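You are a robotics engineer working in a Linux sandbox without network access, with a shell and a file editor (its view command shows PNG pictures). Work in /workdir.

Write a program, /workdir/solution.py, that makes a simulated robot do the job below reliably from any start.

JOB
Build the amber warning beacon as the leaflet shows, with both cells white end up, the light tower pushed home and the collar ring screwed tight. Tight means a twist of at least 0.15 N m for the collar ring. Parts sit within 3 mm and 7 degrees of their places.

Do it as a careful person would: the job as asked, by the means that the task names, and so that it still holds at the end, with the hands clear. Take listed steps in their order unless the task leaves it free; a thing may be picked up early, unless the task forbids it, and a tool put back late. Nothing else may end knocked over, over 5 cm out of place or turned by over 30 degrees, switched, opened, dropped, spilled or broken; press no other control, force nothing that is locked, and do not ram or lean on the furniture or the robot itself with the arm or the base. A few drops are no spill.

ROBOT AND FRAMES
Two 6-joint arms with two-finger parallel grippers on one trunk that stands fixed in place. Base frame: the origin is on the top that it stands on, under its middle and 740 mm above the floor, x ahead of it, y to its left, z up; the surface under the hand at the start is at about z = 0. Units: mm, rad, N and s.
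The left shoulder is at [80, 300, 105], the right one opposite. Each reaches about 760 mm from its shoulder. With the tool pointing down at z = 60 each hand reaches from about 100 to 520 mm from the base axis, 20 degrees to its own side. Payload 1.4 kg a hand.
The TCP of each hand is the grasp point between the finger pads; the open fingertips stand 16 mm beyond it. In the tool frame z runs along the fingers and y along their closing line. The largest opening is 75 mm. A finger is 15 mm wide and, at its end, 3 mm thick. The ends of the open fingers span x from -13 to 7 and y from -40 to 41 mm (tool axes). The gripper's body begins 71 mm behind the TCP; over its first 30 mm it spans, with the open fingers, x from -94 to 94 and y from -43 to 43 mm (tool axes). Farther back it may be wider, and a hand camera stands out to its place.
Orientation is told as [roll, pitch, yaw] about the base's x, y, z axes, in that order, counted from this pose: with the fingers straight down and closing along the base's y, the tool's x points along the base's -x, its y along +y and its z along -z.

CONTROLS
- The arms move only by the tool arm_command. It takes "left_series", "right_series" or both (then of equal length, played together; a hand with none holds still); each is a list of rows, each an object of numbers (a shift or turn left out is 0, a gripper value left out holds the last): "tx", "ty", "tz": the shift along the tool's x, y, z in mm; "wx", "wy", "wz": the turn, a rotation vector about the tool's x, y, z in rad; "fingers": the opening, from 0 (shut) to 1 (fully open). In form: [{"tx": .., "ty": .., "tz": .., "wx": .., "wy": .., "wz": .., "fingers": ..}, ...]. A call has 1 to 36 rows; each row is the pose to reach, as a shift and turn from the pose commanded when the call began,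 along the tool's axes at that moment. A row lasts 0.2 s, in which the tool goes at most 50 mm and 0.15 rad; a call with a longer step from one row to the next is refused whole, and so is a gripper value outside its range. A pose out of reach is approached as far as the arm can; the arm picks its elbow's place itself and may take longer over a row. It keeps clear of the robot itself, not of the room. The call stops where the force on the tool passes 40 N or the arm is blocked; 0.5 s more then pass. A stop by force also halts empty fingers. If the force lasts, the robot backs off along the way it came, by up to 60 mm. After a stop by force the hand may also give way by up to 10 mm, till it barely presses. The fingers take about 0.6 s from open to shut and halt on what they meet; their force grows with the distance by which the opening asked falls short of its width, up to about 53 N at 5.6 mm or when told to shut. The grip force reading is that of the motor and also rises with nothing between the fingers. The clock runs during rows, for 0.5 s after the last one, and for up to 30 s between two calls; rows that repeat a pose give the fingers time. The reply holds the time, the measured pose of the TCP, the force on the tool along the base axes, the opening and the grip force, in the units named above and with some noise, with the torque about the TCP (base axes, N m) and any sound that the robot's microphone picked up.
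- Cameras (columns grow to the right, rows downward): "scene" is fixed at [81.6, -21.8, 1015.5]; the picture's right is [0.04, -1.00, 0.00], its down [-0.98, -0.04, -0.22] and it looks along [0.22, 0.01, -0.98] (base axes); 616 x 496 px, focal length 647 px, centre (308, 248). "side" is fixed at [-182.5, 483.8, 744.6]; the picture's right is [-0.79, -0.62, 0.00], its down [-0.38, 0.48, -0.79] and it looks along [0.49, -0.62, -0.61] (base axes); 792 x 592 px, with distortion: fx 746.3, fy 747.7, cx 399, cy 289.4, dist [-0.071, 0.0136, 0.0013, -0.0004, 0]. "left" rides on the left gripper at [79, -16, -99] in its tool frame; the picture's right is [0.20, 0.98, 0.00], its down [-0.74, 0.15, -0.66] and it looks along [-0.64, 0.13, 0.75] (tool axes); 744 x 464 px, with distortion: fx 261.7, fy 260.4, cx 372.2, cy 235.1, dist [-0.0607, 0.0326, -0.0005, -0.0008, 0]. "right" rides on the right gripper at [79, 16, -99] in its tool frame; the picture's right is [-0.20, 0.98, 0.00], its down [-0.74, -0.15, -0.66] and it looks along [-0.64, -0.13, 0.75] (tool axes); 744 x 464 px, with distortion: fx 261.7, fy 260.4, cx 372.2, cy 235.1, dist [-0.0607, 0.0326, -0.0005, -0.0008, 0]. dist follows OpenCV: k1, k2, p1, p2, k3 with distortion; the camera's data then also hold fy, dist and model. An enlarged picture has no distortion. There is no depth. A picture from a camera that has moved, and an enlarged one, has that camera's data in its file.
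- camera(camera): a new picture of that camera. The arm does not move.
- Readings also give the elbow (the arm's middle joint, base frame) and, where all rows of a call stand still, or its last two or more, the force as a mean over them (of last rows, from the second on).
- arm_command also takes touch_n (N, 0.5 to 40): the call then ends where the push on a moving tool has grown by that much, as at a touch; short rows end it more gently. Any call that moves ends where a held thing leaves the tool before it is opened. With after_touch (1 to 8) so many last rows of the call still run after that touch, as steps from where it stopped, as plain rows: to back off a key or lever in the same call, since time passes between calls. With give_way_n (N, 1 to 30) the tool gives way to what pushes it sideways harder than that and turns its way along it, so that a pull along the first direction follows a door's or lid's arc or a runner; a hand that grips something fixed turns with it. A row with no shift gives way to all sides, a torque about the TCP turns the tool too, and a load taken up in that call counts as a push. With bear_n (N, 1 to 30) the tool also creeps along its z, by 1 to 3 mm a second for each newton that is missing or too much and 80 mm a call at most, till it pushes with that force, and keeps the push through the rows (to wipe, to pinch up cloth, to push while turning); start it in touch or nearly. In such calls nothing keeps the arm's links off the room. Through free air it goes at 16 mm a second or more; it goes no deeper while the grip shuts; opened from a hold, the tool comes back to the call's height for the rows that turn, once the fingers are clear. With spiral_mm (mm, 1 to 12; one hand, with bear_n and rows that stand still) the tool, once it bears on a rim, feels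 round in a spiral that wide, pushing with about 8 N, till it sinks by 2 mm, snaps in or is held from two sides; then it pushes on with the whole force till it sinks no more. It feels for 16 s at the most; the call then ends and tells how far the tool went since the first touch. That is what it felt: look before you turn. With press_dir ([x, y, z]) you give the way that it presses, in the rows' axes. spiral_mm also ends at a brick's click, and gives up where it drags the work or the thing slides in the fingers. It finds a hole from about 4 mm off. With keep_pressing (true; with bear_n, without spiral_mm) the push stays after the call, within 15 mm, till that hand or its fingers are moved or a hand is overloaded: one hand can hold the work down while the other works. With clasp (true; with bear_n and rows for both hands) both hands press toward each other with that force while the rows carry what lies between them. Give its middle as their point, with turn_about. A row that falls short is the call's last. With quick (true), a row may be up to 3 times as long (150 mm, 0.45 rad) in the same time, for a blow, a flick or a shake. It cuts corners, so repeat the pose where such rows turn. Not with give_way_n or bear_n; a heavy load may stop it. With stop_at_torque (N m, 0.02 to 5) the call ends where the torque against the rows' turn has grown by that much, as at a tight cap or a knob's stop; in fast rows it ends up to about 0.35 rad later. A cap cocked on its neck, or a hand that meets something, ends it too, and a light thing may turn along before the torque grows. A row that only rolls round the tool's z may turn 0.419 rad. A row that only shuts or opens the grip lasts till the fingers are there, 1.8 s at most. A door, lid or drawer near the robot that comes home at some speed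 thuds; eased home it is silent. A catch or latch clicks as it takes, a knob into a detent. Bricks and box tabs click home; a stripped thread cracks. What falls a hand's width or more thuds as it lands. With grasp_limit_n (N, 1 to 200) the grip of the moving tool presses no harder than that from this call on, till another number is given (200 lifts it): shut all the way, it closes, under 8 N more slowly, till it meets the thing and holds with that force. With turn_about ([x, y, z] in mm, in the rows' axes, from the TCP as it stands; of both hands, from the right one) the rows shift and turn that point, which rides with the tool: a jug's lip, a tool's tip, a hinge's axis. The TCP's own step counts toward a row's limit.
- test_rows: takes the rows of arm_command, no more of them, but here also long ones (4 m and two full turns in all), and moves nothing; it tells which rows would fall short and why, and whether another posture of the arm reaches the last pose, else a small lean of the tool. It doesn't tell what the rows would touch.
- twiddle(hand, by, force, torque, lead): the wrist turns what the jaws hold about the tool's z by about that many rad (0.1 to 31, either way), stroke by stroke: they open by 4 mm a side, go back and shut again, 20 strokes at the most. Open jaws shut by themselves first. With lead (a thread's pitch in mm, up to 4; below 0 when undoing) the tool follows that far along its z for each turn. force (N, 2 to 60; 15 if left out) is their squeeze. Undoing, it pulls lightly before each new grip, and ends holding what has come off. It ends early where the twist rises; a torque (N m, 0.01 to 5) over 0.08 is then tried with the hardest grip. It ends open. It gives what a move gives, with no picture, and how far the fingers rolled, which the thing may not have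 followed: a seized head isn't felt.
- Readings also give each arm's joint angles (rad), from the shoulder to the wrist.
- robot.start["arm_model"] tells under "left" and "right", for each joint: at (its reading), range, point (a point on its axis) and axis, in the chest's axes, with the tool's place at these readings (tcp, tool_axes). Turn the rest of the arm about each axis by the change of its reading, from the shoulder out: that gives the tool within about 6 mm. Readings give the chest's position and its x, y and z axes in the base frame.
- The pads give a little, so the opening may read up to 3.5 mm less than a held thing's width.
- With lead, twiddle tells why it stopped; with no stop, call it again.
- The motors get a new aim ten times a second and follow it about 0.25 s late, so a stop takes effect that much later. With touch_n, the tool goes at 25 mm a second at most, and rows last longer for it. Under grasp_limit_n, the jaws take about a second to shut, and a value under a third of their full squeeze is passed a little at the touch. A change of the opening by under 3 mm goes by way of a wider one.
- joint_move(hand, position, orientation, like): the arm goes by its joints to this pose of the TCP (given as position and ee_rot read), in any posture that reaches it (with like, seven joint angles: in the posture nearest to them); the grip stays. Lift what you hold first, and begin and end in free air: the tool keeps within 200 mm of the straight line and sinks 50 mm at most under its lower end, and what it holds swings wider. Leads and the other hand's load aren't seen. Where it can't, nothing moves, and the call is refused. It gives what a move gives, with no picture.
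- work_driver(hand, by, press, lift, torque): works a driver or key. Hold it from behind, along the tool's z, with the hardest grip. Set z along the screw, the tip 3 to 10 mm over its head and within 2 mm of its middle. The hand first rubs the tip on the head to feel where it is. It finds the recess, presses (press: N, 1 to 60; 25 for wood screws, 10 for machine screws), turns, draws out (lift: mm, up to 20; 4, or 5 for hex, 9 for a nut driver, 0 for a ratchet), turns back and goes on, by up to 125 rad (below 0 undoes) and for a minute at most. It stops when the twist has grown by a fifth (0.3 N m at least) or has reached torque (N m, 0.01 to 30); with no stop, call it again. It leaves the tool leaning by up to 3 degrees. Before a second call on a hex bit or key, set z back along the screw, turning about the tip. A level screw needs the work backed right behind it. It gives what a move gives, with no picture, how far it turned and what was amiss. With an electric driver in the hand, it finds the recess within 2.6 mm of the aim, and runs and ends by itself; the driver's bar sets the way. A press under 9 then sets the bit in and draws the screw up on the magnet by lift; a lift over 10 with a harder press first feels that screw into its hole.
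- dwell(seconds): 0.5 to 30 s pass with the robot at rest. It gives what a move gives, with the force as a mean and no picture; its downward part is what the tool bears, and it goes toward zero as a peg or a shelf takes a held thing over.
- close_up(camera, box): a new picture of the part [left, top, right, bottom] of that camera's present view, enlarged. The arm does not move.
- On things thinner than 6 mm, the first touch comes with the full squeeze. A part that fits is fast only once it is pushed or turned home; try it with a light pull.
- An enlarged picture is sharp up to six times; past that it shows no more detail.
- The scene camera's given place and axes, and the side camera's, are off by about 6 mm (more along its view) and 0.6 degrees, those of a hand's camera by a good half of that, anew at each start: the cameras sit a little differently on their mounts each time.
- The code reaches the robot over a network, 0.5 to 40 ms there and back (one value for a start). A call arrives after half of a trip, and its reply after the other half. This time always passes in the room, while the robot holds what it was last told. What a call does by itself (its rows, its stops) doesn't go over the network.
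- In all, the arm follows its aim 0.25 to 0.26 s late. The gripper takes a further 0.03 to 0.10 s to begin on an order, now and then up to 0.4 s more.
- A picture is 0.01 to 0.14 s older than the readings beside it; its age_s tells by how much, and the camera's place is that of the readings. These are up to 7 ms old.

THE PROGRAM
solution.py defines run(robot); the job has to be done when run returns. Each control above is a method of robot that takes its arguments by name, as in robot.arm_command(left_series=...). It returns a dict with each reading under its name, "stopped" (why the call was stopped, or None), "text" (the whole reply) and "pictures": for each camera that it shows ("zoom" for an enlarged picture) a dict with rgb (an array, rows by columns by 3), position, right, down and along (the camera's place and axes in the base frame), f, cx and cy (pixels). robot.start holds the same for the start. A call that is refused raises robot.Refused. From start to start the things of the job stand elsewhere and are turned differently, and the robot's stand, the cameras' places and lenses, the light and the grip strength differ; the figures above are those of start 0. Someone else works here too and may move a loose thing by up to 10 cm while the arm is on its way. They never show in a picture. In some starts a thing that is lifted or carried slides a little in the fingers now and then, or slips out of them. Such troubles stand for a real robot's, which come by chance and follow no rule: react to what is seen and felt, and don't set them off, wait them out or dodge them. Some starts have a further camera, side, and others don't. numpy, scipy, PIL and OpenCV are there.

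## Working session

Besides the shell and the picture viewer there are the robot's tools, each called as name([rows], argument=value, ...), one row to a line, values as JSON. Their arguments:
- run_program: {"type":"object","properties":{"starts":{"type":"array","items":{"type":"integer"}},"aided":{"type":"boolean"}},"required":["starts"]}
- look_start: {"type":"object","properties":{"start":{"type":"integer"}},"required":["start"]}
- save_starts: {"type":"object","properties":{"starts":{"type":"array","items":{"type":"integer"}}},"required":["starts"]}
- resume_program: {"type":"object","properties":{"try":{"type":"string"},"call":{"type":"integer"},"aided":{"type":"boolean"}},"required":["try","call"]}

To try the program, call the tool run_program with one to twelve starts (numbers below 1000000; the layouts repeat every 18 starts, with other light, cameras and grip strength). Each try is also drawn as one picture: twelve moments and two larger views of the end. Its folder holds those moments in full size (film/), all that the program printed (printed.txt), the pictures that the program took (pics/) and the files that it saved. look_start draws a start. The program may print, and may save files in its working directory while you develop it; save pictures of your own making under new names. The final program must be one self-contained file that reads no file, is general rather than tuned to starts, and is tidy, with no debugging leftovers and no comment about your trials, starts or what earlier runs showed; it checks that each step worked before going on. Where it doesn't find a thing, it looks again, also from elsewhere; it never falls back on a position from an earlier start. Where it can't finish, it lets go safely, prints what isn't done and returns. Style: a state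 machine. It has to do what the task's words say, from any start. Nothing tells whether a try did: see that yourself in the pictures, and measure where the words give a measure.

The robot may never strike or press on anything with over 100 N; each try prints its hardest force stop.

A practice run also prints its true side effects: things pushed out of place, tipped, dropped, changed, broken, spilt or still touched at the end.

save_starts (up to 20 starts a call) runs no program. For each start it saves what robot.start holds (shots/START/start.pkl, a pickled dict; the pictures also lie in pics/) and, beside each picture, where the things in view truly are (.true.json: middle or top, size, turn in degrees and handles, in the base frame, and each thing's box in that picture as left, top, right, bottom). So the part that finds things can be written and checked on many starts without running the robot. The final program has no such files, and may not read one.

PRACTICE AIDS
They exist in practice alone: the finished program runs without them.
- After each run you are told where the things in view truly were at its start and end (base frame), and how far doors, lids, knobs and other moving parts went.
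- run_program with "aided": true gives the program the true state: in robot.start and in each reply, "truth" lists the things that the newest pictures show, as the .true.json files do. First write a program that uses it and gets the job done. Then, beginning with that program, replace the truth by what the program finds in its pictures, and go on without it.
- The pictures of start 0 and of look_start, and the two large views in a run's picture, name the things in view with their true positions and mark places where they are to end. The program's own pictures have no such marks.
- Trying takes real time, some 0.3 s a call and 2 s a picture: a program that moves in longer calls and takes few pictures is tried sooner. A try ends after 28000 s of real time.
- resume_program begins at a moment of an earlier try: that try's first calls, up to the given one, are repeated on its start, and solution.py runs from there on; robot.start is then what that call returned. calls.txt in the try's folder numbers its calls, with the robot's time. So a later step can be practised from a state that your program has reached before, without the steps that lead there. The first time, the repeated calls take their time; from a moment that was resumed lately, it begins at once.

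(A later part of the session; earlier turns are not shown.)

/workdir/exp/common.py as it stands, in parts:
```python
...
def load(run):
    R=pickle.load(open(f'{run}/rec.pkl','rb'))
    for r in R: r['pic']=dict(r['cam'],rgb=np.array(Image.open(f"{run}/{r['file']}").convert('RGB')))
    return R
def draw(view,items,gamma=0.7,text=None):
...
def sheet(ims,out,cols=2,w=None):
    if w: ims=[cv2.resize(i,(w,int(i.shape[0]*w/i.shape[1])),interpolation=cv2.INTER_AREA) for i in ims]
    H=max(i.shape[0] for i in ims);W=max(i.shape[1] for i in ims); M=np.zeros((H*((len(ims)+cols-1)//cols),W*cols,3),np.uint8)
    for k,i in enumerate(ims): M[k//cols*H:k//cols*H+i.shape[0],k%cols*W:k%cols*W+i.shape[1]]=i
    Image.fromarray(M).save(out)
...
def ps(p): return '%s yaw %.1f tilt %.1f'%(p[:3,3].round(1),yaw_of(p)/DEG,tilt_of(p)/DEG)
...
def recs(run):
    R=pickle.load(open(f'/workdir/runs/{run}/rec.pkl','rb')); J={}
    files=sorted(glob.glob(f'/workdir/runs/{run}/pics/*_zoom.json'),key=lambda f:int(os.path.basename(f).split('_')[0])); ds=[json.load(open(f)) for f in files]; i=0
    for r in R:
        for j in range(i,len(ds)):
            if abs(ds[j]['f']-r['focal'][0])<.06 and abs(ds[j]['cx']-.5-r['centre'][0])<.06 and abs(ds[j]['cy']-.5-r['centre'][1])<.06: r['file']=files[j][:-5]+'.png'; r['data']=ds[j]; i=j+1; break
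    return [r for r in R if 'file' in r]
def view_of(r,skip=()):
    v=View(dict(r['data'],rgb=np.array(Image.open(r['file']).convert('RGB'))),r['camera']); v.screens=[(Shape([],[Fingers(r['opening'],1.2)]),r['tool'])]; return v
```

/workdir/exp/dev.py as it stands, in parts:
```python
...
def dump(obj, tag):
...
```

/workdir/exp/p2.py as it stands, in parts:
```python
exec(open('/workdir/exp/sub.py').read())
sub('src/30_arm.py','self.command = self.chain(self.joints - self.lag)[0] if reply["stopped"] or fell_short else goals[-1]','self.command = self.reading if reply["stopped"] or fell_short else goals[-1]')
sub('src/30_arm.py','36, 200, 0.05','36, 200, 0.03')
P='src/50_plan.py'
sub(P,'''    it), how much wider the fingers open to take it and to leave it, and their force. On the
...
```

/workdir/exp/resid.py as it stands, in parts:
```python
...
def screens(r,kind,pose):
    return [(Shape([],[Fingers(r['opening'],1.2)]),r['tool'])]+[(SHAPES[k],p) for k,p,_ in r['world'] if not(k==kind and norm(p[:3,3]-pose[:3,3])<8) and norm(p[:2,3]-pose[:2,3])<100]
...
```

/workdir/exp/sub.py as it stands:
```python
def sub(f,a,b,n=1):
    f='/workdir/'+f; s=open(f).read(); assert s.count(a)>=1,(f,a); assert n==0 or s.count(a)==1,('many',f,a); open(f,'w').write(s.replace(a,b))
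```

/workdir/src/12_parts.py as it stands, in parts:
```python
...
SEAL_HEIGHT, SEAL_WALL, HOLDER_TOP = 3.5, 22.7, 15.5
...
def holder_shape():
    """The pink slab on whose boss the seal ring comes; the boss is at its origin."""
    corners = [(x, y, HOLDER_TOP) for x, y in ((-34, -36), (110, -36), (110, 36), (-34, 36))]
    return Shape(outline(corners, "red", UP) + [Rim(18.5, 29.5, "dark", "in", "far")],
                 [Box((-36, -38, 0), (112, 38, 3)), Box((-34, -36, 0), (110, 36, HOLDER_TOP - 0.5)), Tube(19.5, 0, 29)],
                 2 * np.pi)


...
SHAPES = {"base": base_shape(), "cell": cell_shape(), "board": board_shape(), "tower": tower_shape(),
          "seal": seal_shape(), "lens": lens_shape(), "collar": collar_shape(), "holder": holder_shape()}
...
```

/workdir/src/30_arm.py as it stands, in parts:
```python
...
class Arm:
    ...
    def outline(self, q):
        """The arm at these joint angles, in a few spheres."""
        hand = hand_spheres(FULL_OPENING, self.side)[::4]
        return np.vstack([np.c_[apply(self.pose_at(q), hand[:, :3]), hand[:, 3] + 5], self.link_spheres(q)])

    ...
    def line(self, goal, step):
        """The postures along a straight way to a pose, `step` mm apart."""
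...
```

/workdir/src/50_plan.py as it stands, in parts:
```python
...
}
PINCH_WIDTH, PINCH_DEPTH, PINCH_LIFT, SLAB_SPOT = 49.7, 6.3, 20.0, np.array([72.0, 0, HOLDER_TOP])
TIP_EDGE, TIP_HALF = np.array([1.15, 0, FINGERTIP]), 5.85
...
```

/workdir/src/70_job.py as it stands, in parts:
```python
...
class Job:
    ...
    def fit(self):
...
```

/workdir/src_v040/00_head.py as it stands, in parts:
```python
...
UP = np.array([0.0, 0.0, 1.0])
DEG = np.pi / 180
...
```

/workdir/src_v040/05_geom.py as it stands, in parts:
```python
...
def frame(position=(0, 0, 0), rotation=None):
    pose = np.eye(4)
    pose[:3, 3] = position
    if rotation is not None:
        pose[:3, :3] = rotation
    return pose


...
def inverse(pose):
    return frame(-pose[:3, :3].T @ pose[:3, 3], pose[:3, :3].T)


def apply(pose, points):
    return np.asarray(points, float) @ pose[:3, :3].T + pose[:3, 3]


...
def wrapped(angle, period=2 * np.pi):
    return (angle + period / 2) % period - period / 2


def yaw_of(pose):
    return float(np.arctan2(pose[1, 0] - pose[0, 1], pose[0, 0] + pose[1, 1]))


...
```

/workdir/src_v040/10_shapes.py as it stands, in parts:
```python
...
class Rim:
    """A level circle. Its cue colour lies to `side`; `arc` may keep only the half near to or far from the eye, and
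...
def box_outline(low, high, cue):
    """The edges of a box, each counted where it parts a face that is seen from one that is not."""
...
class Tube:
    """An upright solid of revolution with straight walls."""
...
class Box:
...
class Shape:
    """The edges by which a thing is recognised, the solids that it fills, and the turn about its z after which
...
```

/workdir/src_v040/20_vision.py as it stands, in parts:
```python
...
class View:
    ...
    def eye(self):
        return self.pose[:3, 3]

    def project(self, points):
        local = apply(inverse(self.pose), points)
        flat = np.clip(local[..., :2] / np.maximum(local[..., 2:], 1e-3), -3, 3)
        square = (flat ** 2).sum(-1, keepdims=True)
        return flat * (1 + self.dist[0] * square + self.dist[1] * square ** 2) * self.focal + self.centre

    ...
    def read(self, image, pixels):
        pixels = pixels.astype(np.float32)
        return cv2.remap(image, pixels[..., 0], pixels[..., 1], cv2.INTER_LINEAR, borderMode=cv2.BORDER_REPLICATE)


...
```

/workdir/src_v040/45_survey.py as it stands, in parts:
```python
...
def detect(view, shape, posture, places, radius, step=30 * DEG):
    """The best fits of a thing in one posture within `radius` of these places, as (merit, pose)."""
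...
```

View /workdir/pics/m1.png

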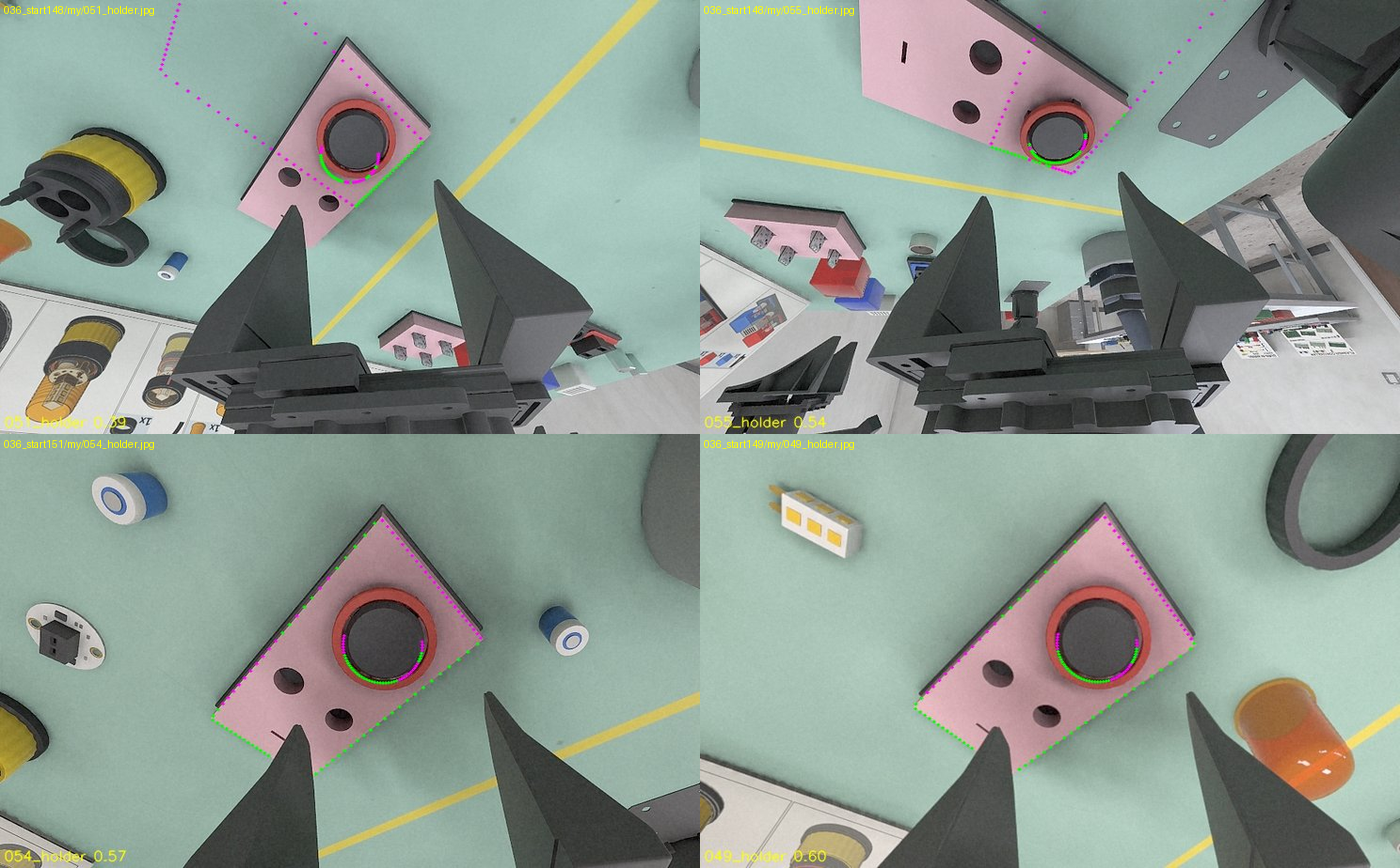

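```bash
cd /workdir && cat src/20_vision.py && cat src/10_shapes.py && sed -n 1,94p src/45_survey.py
```

```text
# ---------------------------------------------------------------- pictures and fitting

RAY_STEPS = np.r_[np.arange(0.6, 6, 0.6), np.arange(6, 36, 1.2), np.arange(36, 108, 3.0), np.arange(108, 220, 6.0)]
TURN_STEP = 12 * DEG
CUE_WEIGHTS = np.array(list(CUES.values()), np.float32)


def camera_pose(picture):
    axes = np.array([picture["right"], picture["down"], picture["along"]], float).T
    return frame(picture["position"], orthonormal(axes))


class View:
    """A picture with the pose of its camera and the things, as (shape, pose), that may hide others in it."""

    def __init__(self, picture, pose=None, screens=()):
        self.rgb = picture["rgb"].astype(np.float32)
        self.logs = np.log(cv2.GaussianBlur(self.rgb, (0, 0), 1.0) + 12)
        self.size = np.array(self.rgb.shape[1::-1])
        self.pose = camera_pose(picture) if pose is None else pose
        self.focal = np.array([picture["f"], picture.get("fy", picture["f"])], float)
        self.centre = np.array([picture["cx"], picture["cy"]], float) - 0.5
        self.dist = np.array(picture.get("dist", np.zeros(5)), float)
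        self.screens = list(screens)

    @property
    def eye(self):
        return self.pose[:3, 3]

    def project(self, points):
        local = apply(inverse(self.pose), points)
        flat = np.clip(local[..., :2] / np.maximum(local[..., 2:], 1e-3), -3, 3)
        square = (flat ** 2).sum(-1, keepdims=True)
        return flat * (1 + self.dist[0] * square + self.dist[1] * square ** 2) * self.focal + self.centre

    def on_plane(self, pixels, z):
        seen = flat = (np.asarray(pixels, float) - self.centre) / self.focal
        for _ in range(6):
            square = (flat ** 2).sum(-1, keepdims=True)
            flat = seen / (1 + self.dist[0] * square + self.dist[1] * square ** 2)
        rays = np.concatenate([flat, np.ones_like(flat[..., :1])], -1) @ self.pose[:3, :3].T
        return self.eye + rays * (z - self.eye[2]) / np.minimum(rays[..., 2:], -1e-3)

    def scale(self, point):
        """Pixels per mm at a point."""
        return self.focal[0] / max(apply(inverse(self.pose), point)[2], 1.0)

    def holds(self, pixels, margin=3):
        return ((pixels > margin) & (pixels < self.size - 1 - margin)).all(-1)

    def hidden(self, points, screens):
        rays = points[:, None] + RAY_STEPS[:, None] * unit(self.eye - points)[:, None]
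        covered = np.zeros(len(points), bool)
        for shape, pose in screens:
            covered |= (shape.distance(apply(inverse(pose), rays)) < -0.12).any(1)
        return covered

    def read(self, image, pixels):
        pixels = pixels.astype(np.float32)
        return cv2.remap(image, pixels[..., 0], pixels[..., 1], cv2.INTER_LINEAR, borderMode=cv2.BORDER_REPLICATE)


class Trace:
    """The points of a shape's edges that a view shows, with their places and normals in the picture."""

    def __init__(self, view, shape, pose, chosen=None):
        points, tangents, sides, keep = shape.sample(apply(inverse(pose), view.eye))
        points = apply(pose, points)
        if chosen is None:
            chosen = np.flatnonzero(keep)
            chosen = chosen[~view.hidden(points[chosen], [(shape, pose)] + view.screens)]
        self.chosen, self.points, self.cues = chosen, points[chosen], shape.cues[chosen]
        self.pixels = view.project(self.points)
        ahead = unit(view.project(self.points + 0.1 * tangents[chosen] @ pose[:3, :3].T) - self.pixels)
        inward = view.project(self.points + 0.1 * unit(sides[chosen]) @ pose[:3, :3].T) - self.pixels
        normals = ahead[:, ::-1] * [1, -1]
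        self.normals = normals * np.sign((normals * inward).sum(1))[:, None]


def find_edges(view, trace, reach):
    """For each traced point: how far along its normal the picture's edge lies, and how strong that edge is."""
    half = int(np.ceil(reach)) + 4
    offsets = np.arange(-half, half + 1)
    along = trace.normals[:, ::-1] * [1, -1]
    pixels = trace.pixels[:, None] + offsets[:, None] * trace.normals[:, None]
    colours = np.mean([view.read(view.rgb, pixels + k * along[:, None]) for k in (-2, -1, 0, 1, 2)], 0)
    signal = (np.log(colours + 12) * CUE_WEIGHTS[trace.cues][:, None]).sum(-1)
    rise = 3 * ndimage.gaussian_filter1d(signal, 1.2, axis=1, order=1, mode="nearest")
    peaks = (rise >= np.roll(rise, 1, 1)) & (rise >= np.roll(rise, -1, 1)) & (np.abs(offsets) <= half - 4)
    merit = np.where(peaks, np.tanh(rise / 0.4), -1) * np.exp(-(offsets / reach) ** 2)
    best, rows = merit.argmax(1).clip(4, 2 * half - 4), np.arange(len(merit))
    window = colours[rows[:, None], best[:, None] + np.arange(-4, 5)]
    step = window[:, 6] - window[:, 2]
    slopes = np.maximum((np.diff(window, axis=1) * step[:, None]).sum(-1), 0) ** 2
    slopes *= [0.2, 0.8, 1, 1, 1, 1, 0.8, 0.2]
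    fine = (slopes * np.arange(-3.5, 4)).sum(1) / np.maximum(slopes.sum(1), 1e-6)
    strength = np.where(merit[rows, best] > 0, rise[rows, best], 0) * view.holds(trace.pixels)
    return offsets[best] + fine, strength


class Fit:
    """A fitted pose, the share of edge points that were met, and the pose's information matrix."""

    def __init__(self, pose, quality=0.0, count=0, information=None):
        self.pose, self.quality, self.count = pose, quality, count
        self.information = np.zeros((6, 6)) if information is None else information


def fit(view, shape, pose, spread, reach=2.0):
    """Draws a shape's edges onto those of the picture. `spread` tells how well the pose is known: six
    deviations (shift and turn, base axes) or their covariance; `reach` is the first search range in mm."""
    spread = np.asarray(spread, float)
    prior = np.diag(1 / spread ** 2) if spread.ndim == 1 else np.linalg.inv(spread)
    if not shape.period:
        prior[3:, 3:] += 1e6 * np.outer(pose[:3, 2], pose[:3, 2])
    scale, start, chosen = view.scale(pose[:3, 3]), pose, None
    ranges = np.geomspace(max(reach * scale, 2.5), max(0.3 * scale, 2.0), 7)
    for turn, span in enumerate(ranges):
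        trace = Trace(view, shape, pose, None if turn in (0, 3) else chosen)
        chosen = trace.chosen
        if len(chosen) < 8:
            return Fit(start)
        gaps, strength = find_edges(view, trace, span)
        arms = trace.points - pose[:3, 3]
        moves = [np.broadcast_to(axis, arms.shape) for axis in np.eye(3)] + [np.cross(axis, arms) for axis in np.eye(3)]
        jacobian = np.stack([((view.project(trace.points + 1e-3 * move) - trace.pixels) * trace.normals).sum(1) / 1e-3
                             for move in moves], 1)
        trust = np.clip((strength - 0.05) / 0.25, 0, 1)
        twist, drift = np.zeros(6), twist_to(start, pose)
        for width in np.geomspace(span, max(span / 4, 0.9), 5):
            weights = trust / (1 + ((gaps - jacobian @ twist) / width) ** 2) ** 2 / (2 * width) ** 2
            information = (jacobian.T * weights) @ jacobian
            twist = np.linalg.solve(information + prior, (jacobian.T * weights) @ gaps - prior @ drift)
        pose = nudged(pose, twist)
    met = (np.abs(gaps - jacobian @ twist) < max(0.22 * scale, 1.2)) & (strength > 0.12)
    shown = view.holds(trace.pixels)
    return Fit(pose, met.sum() / max(shown.sum(), 0.5 * len(shown)), int(met.sum()), information)


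def search(view, shape, pose, radius, grain=1.5):
    """Slides a shape over the picture, by up to `radius` mm on the level; gives the best few (score, pose)."""
    trace = Trace(view, shape, pose)
    if len(trace.chosen) < 8:
        return [(-1.0, pose)]
    centre = trace.points.mean(0)
    scale = view.scale(centre)
    gap = max(grain * scale * 0.8, 1.0)
    steps = np.arange(-np.ceil(radius / grain), np.ceil(radius / grain) + 1) * grain
    shifts = np.array([(x, y, 0) for x in steps for y in steps if np.hypot(x, y) <= radius + 1e-6])
    slides = view.project(centre + shifts) - view.project(centre)
    some = slice(None, None, max(1, len(trace.chosen) // 110))
    pixels, normals = trace.pixels[some] + slides[:, None], gap * trace.normals[some]
    contrast = view.read(view.logs, pixels + normals) - view.read(view.logs, pixels - normals)
    scores = (np.tanh((contrast * CUE_WEIGHTS[trace.cues[some]]).sum(-1) / 0.5) * view.holds(pixels)).mean(1)
    peaks = []
    while len(peaks) < 3 and scores.max() > -1:
        best = shifts[scores.argmax()]
        peaks.append((float(scores.max()), shifted(pose, best)))
        scores[np.linalg.norm(shifts - best, axis=1) < 2.1 * grain] = -1
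    return peaks


def find(view, shape, pose, doubt):
    """Searches for a shape as far from `pose` as the covariance `doubt` allows, and fits it."""
    radius = 3 * np.sqrt(max(doubt[0, 0], doubt[1, 1]))
    period = 2 * np.pi if tilt_of(pose) > 1 else shape.period
    counts = np.minimum([2, 2, 3] * np.sqrt(np.diag(doubt)[3:]), [0.5, 0.5, period / 2]) // TURN_STEP
    rolls, pitches, yaws = (np.arange(-count, count + 1) * TURN_STEP for count in counts)
    turns = {*itertools.product(rolls, pitches, [0.0]), *itertools.product([0.0], [0.0], yaws)}
    guesses = [nudged(pose, np.r_[0, 0, 0, turn]) for turn in sorted(turns)]
    found = [peak for guess in guesses for peak in search(view, shape, guess, radius, np.clip(radius / 10, 0.8, 2.5))]
    guesses = [guess for _, guess in sorted(found, key=first, reverse=True)[:1 + int(min(radius / 4, 4))]] + [pose]
    guesses = [fit(view, shape, guess, doubt, np.clip(radius / 5, 1.5, 3)).pose for guess in guesses]
    return max((fit(view, shape, guess, doubt, 1.0) for guess in guesses), key=lambda result: result.quality)


# ---------------------------------------------------------------- shapes

# What tells the two sides of an edge apart: weights on the logarithms of red, green and blue.
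CUES = {
    "dark": (-0.5, -0.5, -0.5),
    "faint": (-1.5, -1.5, -1.5),
    "light": (0.5, 0.5, 0.5),
    "white": (3.0, -2.0, 0.5),
    "yellow": (0.5, 0.5, -1.0),
    "blue": (-1.0, 0.0, 1.0),
    "red": (1.5, -1.5, 0.0),
    "amber": (1.5, -0.5, -1.0),
}
SIDES = {"in": (-1, 0), "out": (1, 0), "up": (0, 1), "down": (0, -1)}
CELL = 4.0
GRID = np.stack(np.meshgrid(np.arange(-60, 720, CELL), np.arange(-800, 700, CELL), [0.0], indexing="ij"), -1)[:, :, 0]


class Rim:
    """A level circle. Its cue colour lies to `side`; `arc` may keep only the half near to or far from the eye, and
    `steep` may keep it only for an eye that is, or is not, nearly overhead."""

    def __init__(self, radius, z, cue, side="in", arc=None, at=(0, 0), steep=None):
        self.radius, self.centre, self.cue, self.side, self.arc = radius, np.array([*at, z], float), cue, side, arc
        self.steep = steep
        self.count = int(np.clip(2 * np.pi * radius / 1.4, 16, 90))

    def sample(self, eye):
        angles = (np.arange(self.count) + 0.5) * 2 * np.pi / self.count
        radial = np.stack([np.cos(angles), np.sin(angles), 0 * angles], 1)
        points = self.centre + self.radius * radial
        facing = (unit((eye - points) * [1, 1, 0]) * radial).sum(1)
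        keep = {None: np.ones(self.count, bool), "near": facing > 0.12, "far": facing < 0.0}[self.arc]
        keep &= self.steep in (None, unit(eye - self.centre)[2] > 0.93)
        outward, upward = SIDES[self.side]
        return points, np.cross(UP, radial), outward * radial + upward * UP, keep


class Flank:
    """The two outlines of an upright cylinder or cone, from (radius, z) `low` to `high`."""

    def __init__(self, low, high, cue, at=(0, 0)):
        self.low, self.high, self.cue, self.at = low, high, cue, np.array([*at, 0], float)
        self.count = int(np.clip(abs(high[1] - low[1]) / 1.4, 2, 24))

    def sample(self, eye):
        (r0, z0), (r1, z1) = self.low, self.high
        slope = (r1 - r0) / (z1 - z0)
        away = eye - self.at
        cosine = (r0 + slope * (away[2] - z0)) / max(np.hypot(*away[:2]), 1e-6)
        angles = np.arctan2(away[1], away[0]) + np.repeat([-1, 1], self.count) * np.arccos(np.clip(cosine, -1, 1))
        radial = np.stack([np.cos(angles), np.sin(angles), 0 * angles], 1)
        heights = np.tile((np.arange(self.count) + 0.5) / self.count, 2)[:, None] * (z1 - z0)
        points = self.at + (r0 + slope * heights) * radial + (z0 + heights) * UP
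        return points, unit(UP + slope * radial), -radial, np.full(len(points), abs(cosine) < 0.95)


class Line:
    """A straight edge with its cue colour toward `side`; it counts only where the eye sees the face `shown`
    and does not see the face `hidden` (both are outward normals)."""

    def __init__(self, start, end, cue, side, shown=None, hidden=None):
        self.start, self.end, self.side = np.array(start, float), np.array(end, float), np.array(side, float)
        self.cue, self.shown, self.hidden = cue, shown, hidden
        self.count = int(np.clip(norm(self.end - self.start) / 1.4, 2, 24))

    def sample(self, eye):
        along = self.end - self.start
        points = self.start + (np.arange(self.count)[:, None] + 0.5) / self.count * along
        sight = unit(eye - self.start - along / 2)
        keep = ((self.shown is None or sight @ self.shown > 0.15)
                and (self.hidden is None or sight @ self.hidden < 0.02))
        ones = np.ones((self.count, 1))
        return points, ones * unit(along), ones * self.side, np.full(self.count, keep)


def outline(corners, cue, shown):
    """The edges of a flat polygon filled with the cue colour."""
    corners = np.array(corners, float)
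    return [Line(a, b, cue, corners.mean(0) - (a + b) / 2, shown=np.array(shown, float))
            for a, b in zip(corners, np.roll(corners, -1, 0))]


def box_outline(low, high, cue):
    """The edges of a box, each counted where it parts a face that is seen from one that is not."""
    bounds, axes, edges = np.array([low, high], float), np.eye(3), []
    for face, other in itertools.permutations(range(3), 2):
        along = 3 - face - other
        for i, j in itertools.product((0, 1), repeat=2):
            ends = np.zeros((2, 3))
            ends[:, face], ends[:, other], ends[:, along] = bounds[i, face], bounds[j, other], bounds[:, along]
            shown, hidden = (2 * i - 1) * axes[face], (2 * j - 1) * axes[other]
            edges.append(Line(*ends, cue, -hidden, shown, hidden))
    return edges


class Tube:
    """An upright solid of revolution with straight walls."""

    def __init__(self, radius, z0, z1, bore=0.0, at=(0, 0)):
        self.radius, self.z0, self.z1, self.bore, self.at = radius, z0, z1, bore, at

    def distance(self, points):
        r = np.hypot(points[..., 0] - self.at[0], points[..., 1] - self.at[1])
        sideways = np.maximum(r - self.radius, self.bore - r) if self.bore else r - self.radius
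        return np.maximum(sideways, np.maximum(self.z0 - points[..., 2], points[..., 2] - self.z1))


class Box:
    def __init__(self, low, high):
        self.low, self.high = np.array(low, float), np.array(high, float)

    def distance(self, points):
        return np.maximum(self.low - points, points - self.high).max(-1)


class Relief:
    """What stands on the marked cells of the table's grid: up to `height`, leaning away from the free cells."""

    def __init__(self, marked, height, lean=0.0):
        self.gaps = CELL * (ndimage.distance_transform_edt(~marked) - ndimage.distance_transform_edt(marked))
        self.height, self.lean = height, lean

    def distance(self, points):
        gaps, z = self.gaps[cells_at(points)], points[..., 2]
        return np.maximum(gaps * np.cos(self.lean) + z * np.sin(self.lean), z - self.height)


def cells_at(points):
    index = np.rint((points[..., :2] - GRID[0, 0, :2]) / CELL).astype(int)
    return tuple(np.moveaxis(np.clip(index, 0, np.array(GRID.shape[:2]) - 1), -1, 0))


class Moved:
    """An edge or a solid of one thing, at the pose that this has on another."""

    def __init__(self, item, pose):
        self.item, self.pose, self.cue = item, pose, getattr(item, "cue", None)

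    def distance(self, points):
        return self.item.distance(apply(inverse(self.pose), points))

    def sample(self, eye):
        points, tangents, sides, keep = self.item.sample(apply(inverse(self.pose), eye))
        return apply(self.pose, points), tangents @ self.pose[:3, :3].T, sides @ self.pose[:3, :3].T, keep


class Shape:
    """The edges by which a thing is recognised, the solids that it fills, and the turn about its z after which
    it looks the same again (0 for a round thing)."""

    def __init__(self, edges, solids, period=0.0):
        self.edges, self.solids, self.period = edges, solids, period
        if edges:
            samples = [edge.sample(np.array([300.0, 0, 300]))[0] for edge in edges]
            self.cues = np.concatenate([[list(CUES).index(edge.cue)] * len(points) for edge, points in zip(edges, samples)])
            self.cloud = np.vstack(samples)[::3]

    def distance(self, points):
        return np.min([solid.distance(points) for solid in self.solids], 0)

    def sample(self, eye):
        return [np.concatenate(column) for column in zip(*(edge.sample(eye) for edge in self.edges))]


# ---------------------------------------------------------------- finding things on the table

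TILE_SCALE, TILE_BORDER, PATCH = 1.8, 45.0, 48.0
SURE, LIKELY = 0.33, 0.14
LOOKOUTS = ((50, 260), (0, 170), (95, 190), (-35, 190))
# Large things are sought first, so that less of the table is left to search for the small ones.
SEARCH_ORDER = {"seal": 25, "base": 30, "collar": 29, "lens": 25, "board": 18, "cell": 9, "tower": 11}
POLE = np.array([(-0.12 * z, 0, z, 50 if z < 120 else 30) for z in range(0, 500, 25)])
WORK_AREA = (GRID[..., 0] > 0) & (GRID[..., 0] < 580) & (GRID[..., 1] < 400)


def surfaces(view):
    """Marks the pixels that show the green mat, and those that show something pale. The brightest things in a
    fixed camera's view are white, which tells its colour cast."""
    logs = np.log(cv2.GaussianBlur(view.rgb, (0, 0), 0.7) + 4)
    darkest = logs.min(-1)
    logs -= np.median(logs[darkest >= np.percentile(darkest, 96)], 0)
    green, blue, light = logs @ [-0.75, 1, -0.25], logs @ [0, -1, 1], logs.mean(-1)
    likely = (green >= np.percentile(green, 88)) & (light >= np.percentile(light, 15))
    green, light = green / np.median(green[likely]), light - np.median(light[likely])
    mat = (green > 0.5) & (light > -0.8) & (blue < 0.15)
    return mat, ~mat & (light > -0.5) & (green > -0.3) & (np.ptp(logs, axis=-1) < 0.25)


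def shadow_of(view, spheres):
    """Marks the pixels that these spheres cover."""
    image = np.zeros(view.size[::-1], np.uint8)
    for centre, radius in zip(spheres[:, :3], spheres[:, 3]):
        if apply(inverse(view.pose), centre)[2] > 2 * radius:
            cv2.circle(image, view.project(centre).astype(int).tolist(), int(radius * view.scale(centre)) + 1, 1, -1)
    return image > 0


def on_grid(view, mask):
    """A mask of pixels as it falls on the table's grid."""
    pixels = view.project(GRID)
    return (view.read(mask.astype(np.float32), pixels) > 0.5) & view.holds(pixels, 1)


def block(*sides):
    return np.ones([int(side / CELL) | 1 for side in sides], bool)


def covered_by(view, part, spare):
    """Marks the cells that a part covers in a view, with `spare` mm around them."""
    image = np.zeros(view.size[::-1], np.uint8)
    points = np.vstack([part.points, part.points * [1, 1, 0]])
    cv2.fillConvexPoly(image, cv2.convexHull(view.project(points).astype(np.int32)), 1)
    return ndimage.binary_dilation(on_grid(view, image), block(2 * spare, 2 * spare))


def patches(marked):
    """The middles of the squares of the work area in which cells are marked."""
    marked = ndimage.binary_fill_holes(ndimage.binary_opening(marked, np.ones((2, 2)))) & WORK_AREA
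    squares = np.unique(np.floor(GRID[marked] / PATCH), axis=0)
    return (squares + [0.5, 0.5, 0]) * PATCH


def tiles(view, places):
    """Boxes in a view whose enlarged pictures show all of these places, each with the places that it serves."""
    pixels, scales = view.project(places + 15 * UP), np.array([view.scale(place) for place in places])
    waiting = view.holds(pixels) & (scales > TILE_SCALE / 6)
    while waiting.any():
        scale = np.median(scales[waiting])
        size, border = view.size * np.clip(scale / TILE_SCALE, 1 / 5.9, 1), TILE_BORDER * scale
        corners = np.array(list(itertools.product(*pixels[waiting].T))) - border
        offsets = pixels - corners[:, None]
        served = ((offsets > border - 1) & (offsets < np.maximum(size - border, border + 1))).all(-1) & waiting
        served = served[served.sum(1).argmax()]
        corner = np.clip((pixels[served].min(0) + pixels[served].max(0) - size) / 2, 0, view.size - size)
        yield [*corner, *(corner + size)], places[served]
        waiting &= ~served


def posed(shape, posture, place, yaw):
    """The pose of a thing that rests in a posture with its middle over a place."""
    return upright(place, yaw) @ shifted(posture, -middle_of(shape, posture))


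def detect(view, shape, posture, places, radius, step=30 * DEG):
    """The best fits of a thing in one posture within `radius` of these places, as (merit, pose)."""
    period = 2 * np.pi if tilt_of(posture) > 1 else shape.period
    yaws, spread, found = np.arange(0, max(period, step / 2), step), ROUGH * [0.3, 0.3, 3, 1, 1, 0.2], []
    for place in places:
        tries = [peak for yaw in yaws for peak in search(view, shape, posed(shape, posture, place, yaw), radius, 2.0)]
        found += sorted(tries, key=first, reverse=True)[:3]
    for score, pose in sorted(found, key=first, reverse=True)[:10]:
        if score > 0.25:
            result = fit(view, shape, fit(view, shape, pose, spread, 2.5).pose, spread, 1.2)
            yield result.quality * search(view, shape, result.pose, 0, 1.1)[0][0], levelled(pose, result.pose)


def levelled(resting, seen):
    """A resting pose, shifted and turned on the level to where a thing was seen."""
```

```bash
cd /workdir && cat exp/common.py && cat exp/a15.py && cat exp/sv.py
```

```text
import sys,os,glob,pickle,json,time
from PIL import Image
for f in sorted(glob.glob('/workdir/src/[0-8]*.py')): exec(compile(open(f).read(),f,'exec'))
np.set_printoptions(precision=2,suppress=True,linewidth=200)
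def load(run):
    R=pickle.load(open(f'{run}/rec.pkl','rb'))
    for r in R: r['pic']=dict(r['cam'],rgb=np.array(Image.open(f"{run}/{r['file']}").convert('RGB')))
    return R
def draw(view,items,gamma=0.7,text=None):
    im=(255*(view.rgb/255)**gamma).astype(np.uint8).copy()
    for shape,pose in items:
        t=Trace(view,shape,pose)
        if not len(t.chosen): continue
        sc=view.scale(pose[:3,3]); g,s=find_edges(view,t,max(.3*sc,2))
        for p,gg,ss in zip(t.pixels,g,s):
            ok=abs(gg)<max(.22*sc,1.2) and ss>.12
            cv2.circle(im,tuple(int(round(v*16)) for v in p),18,(0,255,0) if ok else (255,0,255),-1,cv2.LINE_AA,4)
    if text: cv2.putText(im,text,(4,im.shape[0]-8),0,.5,(255,255,0),1,cv2.LINE_AA)
    return im
def sheet(ims,out,cols=2,w=None):
    if w: ims=[cv2.resize(i,(w,int(i.shape[0]*w/i.shape[1])),interpolation=cv2.INTER_AREA) for i in ims]
    H=max(i.shape[0] for i in ims);W=max(i.shape[1] for i in ims); M=np.zeros((H*((len(ims)+cols-1)//cols),W*cols,3),np.uint8)
    for k,i in enumerate(ims): M[k//cols*H:k//cols*H+i.shape[0],k%cols*W:k%cols*W+i.shape[1]]=i
    Image.fromarray(M).save(out)
class FakeLink:
    def __init__(s,start=0): s.reply=pickle.load(open(f'/workdir/shots/{start}/start.pkl','rb'))
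def state(path):
    link=FakeLink()
    class U(pickle.Unpickler):
        def persistent_load(s,i): return link if i[0]=='link' else globals()[i[1]] if i[0]=='cls' else SHAPES[i[1]]
    H=U(open(path,'rb')).load(); link.reply={**link.reply,**getattr(H,'saved_reply',{})}; return H
def ps(p): return '%s yaw %.1f tilt %.1f'%(p[:3,3].round(1),yaw_of(p)/DEG,tilt_of(p)/DEG)
def get(H,kind): return next(p for p in H.world.parts if p.kind==kind)
def recs(run):
    R=pickle.load(open(f'/workdir/runs/{run}/rec.pkl','rb')); J={}
    files=sorted(glob.glob(f'/workdir/runs/{run}/pics/*_zoom.json'),key=lambda f:int(os.path.basename(f).split('_')[0])); ds=[json.load(open(f)) for f in files]; i=0
    for r in R:
        for j in range(i,len(ds)):
            if abs(ds[j]['f']-r['focal'][0])<.06 and abs(ds[j]['cx']-.5-r['centre'][0])<.06 and abs(ds[j]['cy']-.5-r['centre'][1])<.06: r['file']=files[j][:-5]+'.png'; r['data']=ds[j]; i=j+1; break
    return [r for r in R if 'file' in r]
def view_of(r,skip=()):
    v=View(dict(r['data'],rgb=np.array(Image.open(r['file']).convert('RGB'))),r['camera']); v.screens=[(Shape([],[Fingers(r['opening'],1.2)]),r['tool'])]; return v
exec(open('/workdir/exp/common.py').read())
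Z={'cell':38.5,'board':66,'seal':46,'lens':50,'collar':41.2}
acc=collections.defaultdict(list)
for run in sorted(os.listdir('runs')):
    if run[:3] not in('033','035','036') or not os.path.exists(f'runs/{run}/rec.pkl'): continue
    for r in recs(run):
        ks=r['name'].split('_')[1:]
        if len(ks)!=2 or ks[0]!='base' or ks[1] not in Z or r['held'] or r['opening']<74: continue
        k=ks[1]; fb=r['fits'][0]; fp=r['fits'][-1]
        if fp['quality']<.66 or fb['quality']<.6: continue
        v=view_of(r); fing=list(v.screens)
        others=[(SHAPES[a],p) for a,p,f in r['world'] if f]
        # poses as seen (before the calibration moved on)
        eb,ep=fb['expected'],fp['expected']
        v.screens=fing+others+[(SHAPES[k],ep)]; B=find(v,SHAPES['base'],eb,fb['doubt']).pose
        v.screens=fing+[o for o in others]+[(SHAPES['base'],B)]
        P=find(v,SHAPES[k],ep,fp['doubt']).pose; L=inverse(B)@P
        if abs(L[2,3]-Z[k])>3: continue
        P0=B@upright([*(L[:2,3]*(k in('cell',))),Z[k]],yaw_of(L))
        F=fit(v,SHAPES[k],P0,[1,1,.001,.001,.001,.03] if k in('cell','board','seal') else [.3,.3,.001,.001,.001,.03],1.0)
        t=Trace(v,SHAPES[k],F.pose); sc=v.scale(F.pose[:3,3]); g,s=find_edges(v,t,.6*sc)
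        owner=np.repeat(np.arange(len(SHAPES[k].edges)),[len(e.sample(np.array([100.,0,100]))[0]) for e in SHAPES[k].edges])[t.chosen]
        for i in np.unique(owner):
            m=(owner==i)&(s>.12)
            if m.sum()>3: acc[k,i].append(np.median(g[m])/sc)
        acc[k,'dz'].append(L[2,3]-Z[k]); acc[k,'dxy'].append(norm(L[:2,3]) if k!='cell' else 0)
for key in sorted(acc,key=str):
    k,i=key; e=SHAPES[k].edges[i] if not isinstance(i,str) else None
    d='' if e is None else (type(e).__name__,getattr(e,'radius',''),getattr(e,'centre',[0,0,''])[2],e.cue,getattr(e,'side','') if type(e).__name__=='Rim' else '',getattr(e,'arc',''))
    if k!='board' or e is None or type(e).__name__=='Rim': print(key,d,'n',len(acc[key]),'mean %.3f sd %.3f'%(np.mean(acc[key]),np.std(acc[key])))
exec(open('/workdir/exp/common.py').read())
NAMES = {'beacon base': 'base', 'blue cell': 'cell', 'round flasher board': 'board', 'seal ring': 'seal', 'amber lens': 'lens', 'light tower': 'tower', 'collar ring': 'collar'}
def truth(k):
    T={}
    for f in glob.glob(f'/workdir/shots/{k%18}/pics/*.true.json'):
        for t in json.load(open(f))['things']: T[(t['name'],tuple(t['centre']))]=t
    return [(NAMES.get(t['name'],t['name']),np.array(t['centre']),t) for t in T.values()]
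def views(k):
    out=pickle.load(open(glob.glob(f'/workdir/runs/02[78]_start{k}/views.pkl')[0],'rb'))
    for o in out: o['pic']['rgb']=cv2.imdecode(o['pic']['rgb'],1)
    return out
def pic(run,n):
    f=glob.glob(f'/workdir/runs/{run}/pics/{n:03d}_*.png')[0]; d=json.load(open(f[:-4]+'.json')); d['rgb']=np.array(Image.open(f).convert('RGB')); return d
```

```bash
cd /workdir && cat > exp/a17.py <<'EOF'
exec(open('/workdir/exp/common.py').read())
ims=[]; D=[]
for run in sorted(os.listdir('runs')):
    if run[:3] not in('033','035','036','040') or not os.path.exists(f'runs/{run}/rec.pkl'): continue
    R=[r for r in recs(run) if r['name'].endswith('holder')]
    for r in R:
        f=r['fits'][-1]; v=view_of(r); seal=[p for k,p,_ in r['world'] if k=='seal'][0]
        D.append((run,r,seal))
        if f['quality']>.55 and len(ims)<6:
            g=np.stack(np.meshgrid(np.arange(-45,125,.25),np.arange(45,-45,-.25),[15.5]),-1)[:,:,0]
            im=v.read(v.rgb,v.project(apply(f['pose'],g))).astype(np.uint8).copy()
            for x in range(-40,121,20): cv2.line(im,((x+45)*4,0),((x+45)*4,360),(0,0,255),1); cv2.putText(im,str(x),((x+45)*4,10),0,.4,(0,0,255))
            for y in range(-40,41,20): cv2.line(im,(0,(45-y)*4),(680,(45-y)*4),(0,0,255),1)
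            ims.append(im)
    print(run,[round(r['fits'][-1]['quality'],2) for r in R])
pickle.dump(D,open('exp/holder.pkl','wb'))
sheet(ims,'pics/m1.png',2)
EOF
python exp/a17.py
```

```text
033_start109 [np.float64(0.69)]
033_start110 [np.float64(0.84)]
033_start111 [np.float64(0.71)]
033_start112 [np.float64(0.71)]
033_start113 [np.float64(0.78)]
033_start114 [np.float64(0.69)]
033_start115 [np.float64(0.68)]
033_start116 [np.float64(0.65)]
035_start128 []
035_start129 [np.float64(0.77)]
035_start130 [np.float64(0.41), np.float64(0.28), np.float64(0.56)]
035_start131 [np.float64(0.61)]
036_start146 [np.float64(0.67)]
036_start147 [np.float64(0.71)]
036_start148 [np.float64(0.39), np.float64(0.29), np.float64(0.54)]
036_start149 [np.float64(0.6)]
036_start150 [np.float64(0.67)]
036_start151 [np.float64(0.57)]
```

View /workdir/pics/m1.png

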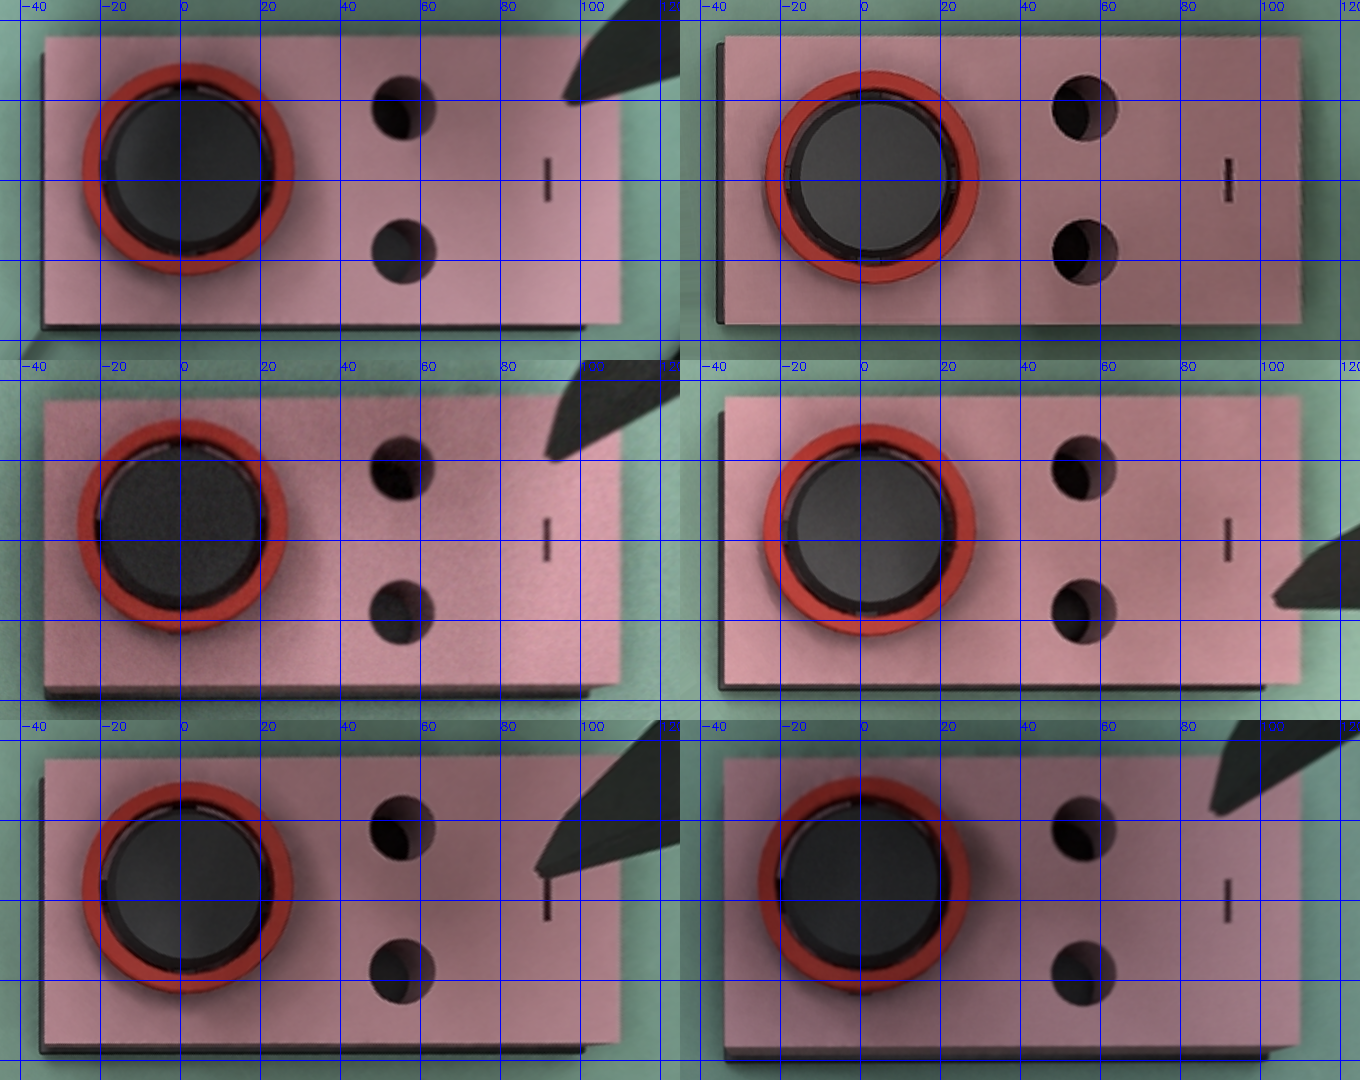

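```bash
cd /workdir && python - <<'EOF'
exec(open('exp/sub.py').read())
sub('src/12_parts.py','''    corners = [(x, y, HOLDER_TOP) for x, y in ((-34, -36), (110, -36), (110, 36), (-34, 36))]
    return Shape(outline(corners, "red", UP) + [Rim(18.5, 29.5, "dark", "in", "far")],
                 [Box((-36, -38, 0), (112, 38, 3)), Box((-34, -36, 0), (110, 36, HOLDER_TOP - 0.5)), Tube(19.5, 0, 29)],
                 2 * np.pi)''','''    slab = (-34, -36, 3), (110, 36, HOLDER_TOP)
    pockets = [Rim(8.1, HOLDER_TOP, "dark", at=(55.9, y)) for y in (-18, 18)]
    return Shape(box_outline(*slab, "red") + pockets, [Box((-36, -38, 0), (112, 38, 3)), Box(*slab), Tube(19.5, 0, 29.5)], 2 * np.pi)''')
sub('src/50_plan.py','np.array([72.0, 0, HOLDER_TOP])','np.array([80.0, 0, HOLDER_TOP])')
EOF
cat > exp/a18.py <<'EOF'
exec(open('/workdir/exp/common.py').read())
ims=[]
for run,r,seal in pickle.load(open('exp/holder.pkl','rb')):
    v=view_of(r); v.screens.append((SHAPES['seal'],seal)); t0=time.process_time()
    F=sorted(detect(v,SHAPES['holder'],frame(),[seal[:3,3]*[1,1,0]],6,3*DEG),key=first,reverse=True)
    m,p=F[0] if F else (0,np.eye(4)); other=max([mm for mm,pp in F if abs(wrapped(yaw_of(pp)-yaw_of(p)))>.2],default=0)
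    print(run,'merit %.2f other %.2f'%(m,other),ps(p),'seal off',(inverse(p)@seal)[:3,3].round(1),'old yaw %.0f'%(yaw_of(r['fits'][-1]['pose'])/DEG),'cpu %.1f'%(time.process_time()-t0))
    if run[-3:] in('148','151','130'): ims.append(draw(v,[(SHAPES['holder'],fit(v,SHAPES['holder'],p,[2,2,2,.01,.01,.03]).pose)]))
sheet(ims[2:6],'pics/m1.png',2,560)
EOF
python exp/a18.py
```

```text
033_start109 merit 0.83 other 0.00 [185.2  -4.4   0. ] yaw -0.7 tilt 0.0 seal off [ 3.3 13.1 25. ] old yaw -1 cpu 1.1
033_start110 merit 0.87 other 0.00 [ 299.1 -224.     0. ] yaw -5.2 tilt 0.0 seal off [ 9.5 -5.8 25. ] old yaw -5 cpu 1.1
033_start111 merit 0.88 other 0.00 [155.   34.6   0. ] yaw -3.3 tilt 0.0 seal off [-0.9  0.2 25. ] old yaw -3 cpu 1.1
033_start112 merit 0.75 other 0.00 [ 183.7 -187.7    0. ] yaw -10.9 tilt 0.0 seal off [ 5.   2.1 25. ] old yaw -11 cpu 1.1
033_start113 merit 0.77 other 0.00 [271.  -73.1   0. ] yaw -16.5 tilt 0.0 seal off [-1.6  1.5 25. ] old yaw -16 cpu 1.0
033_start114 merit 0.67 other 0.00 [ 193.6 -132.6    0. ] yaw -31.2 tilt 0.0 seal off [ 0.3 -0.4 25. ] old yaw -31 cpu 0.8
033_start115 merit 0.78 other 0.00 [170.3 -35.    0. ] yaw 11.2 tilt 0.0 seal off [-1.7  0.9 25. ] old yaw 11 cpu 1.0
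033_start116 merit 0.90 other 0.00 [290.7 -10.3   0. ] yaw -4.6 tilt 0.0 seal off [-1.9  1.2 25. ] old yaw -4 cpu 1.0
035_start129 merit 0.87 other 0.00 [142.3  28.6   0. ] yaw -1.9 tilt 0.0 seal off [ 1.   3.4 25. ] old yaw -2 cpu 1.1
035_start130 merit 0.86 other 0.00 [ 177.9 -189.3    0. ] yaw -11.1 tilt 0.0 seal off [-0.1 -0.8 25. ] old yaw -101 cpu 1.1
035_start130 merit 0.89 other 0.00 [ 178.2 -190.1    0. ] yaw -11.1 tilt 0.0 seal off [-0.6 -0.1 25. ] old yaw -90 cpu 1.1
035_start130 merit 0.63 other 0.00 [ 177.7 -189.9    0. ] yaw -10.9 tilt 0.0 seal off [ 0.2  0.2 25. ] old yaw -96 cpu 1.2
035_start131 merit 0.90 other 0.00 [267.6 -73.6   0. ] yaw -15.9 tilt 0.0 seal off [-2.6  3.4 25. ] old yaw -16 cpu 1.1
036_start146 merit 0.85 other 0.00 [ 297.8 -224.2    0. ] yaw -5.1 tilt 0.0 seal off [ 4.9 -7.  25. ] old yaw -5 cpu 1.1
036_start147 merit 0.66 other 0.00 [165.1  47.1   0. ] yaw -4.9 tilt 0.0 seal off [ 0.4  0.8 25. ] old yaw -5 cpu 1.1
036_start148 merit 0.79 other 0.00 [ 177.7 -193.8    0. ] yaw -10.3 tilt 0.0 seal off [ 0.  -0.1 25. ] old yaw -100 cpu 1.0
036_start148 merit 0.91 other 0.00 [ 178.5 -194.1    0. ] yaw -10.5 tilt 0.0 seal off [-0.9  0.1 25. ] old yaw -90 cpu 1.1
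036_start148 merit 0.63 other 0.00 [ 176.9 -193.6    0. ] yaw -10.4 tilt 0.0 seal off [ 0.8 -0.1 25. ] old yaw -97 cpu 1.1
036_start149 merit 0.90 other 0.00 [274.9 -76.8   0. ] yaw -16.6 tilt 0.0 seal off [ 3.4  0.6 25. ] old yaw -16 cpu 1.1
036_start150 merit 0.68 other 0.00 [ 194.1 -140.8    0. ] yaw -32.7 tilt 0.0 seal off [ 0.9 -1.  25. ] old yaw -33 cpu 1.1
036_start151 merit 0.92 other 0.00 [171.7 -28.8   0. ] yaw 10.4 tilt 0.0 seal off [-1.7  2.6 25. ] old yaw 11 cpu 1.0
```

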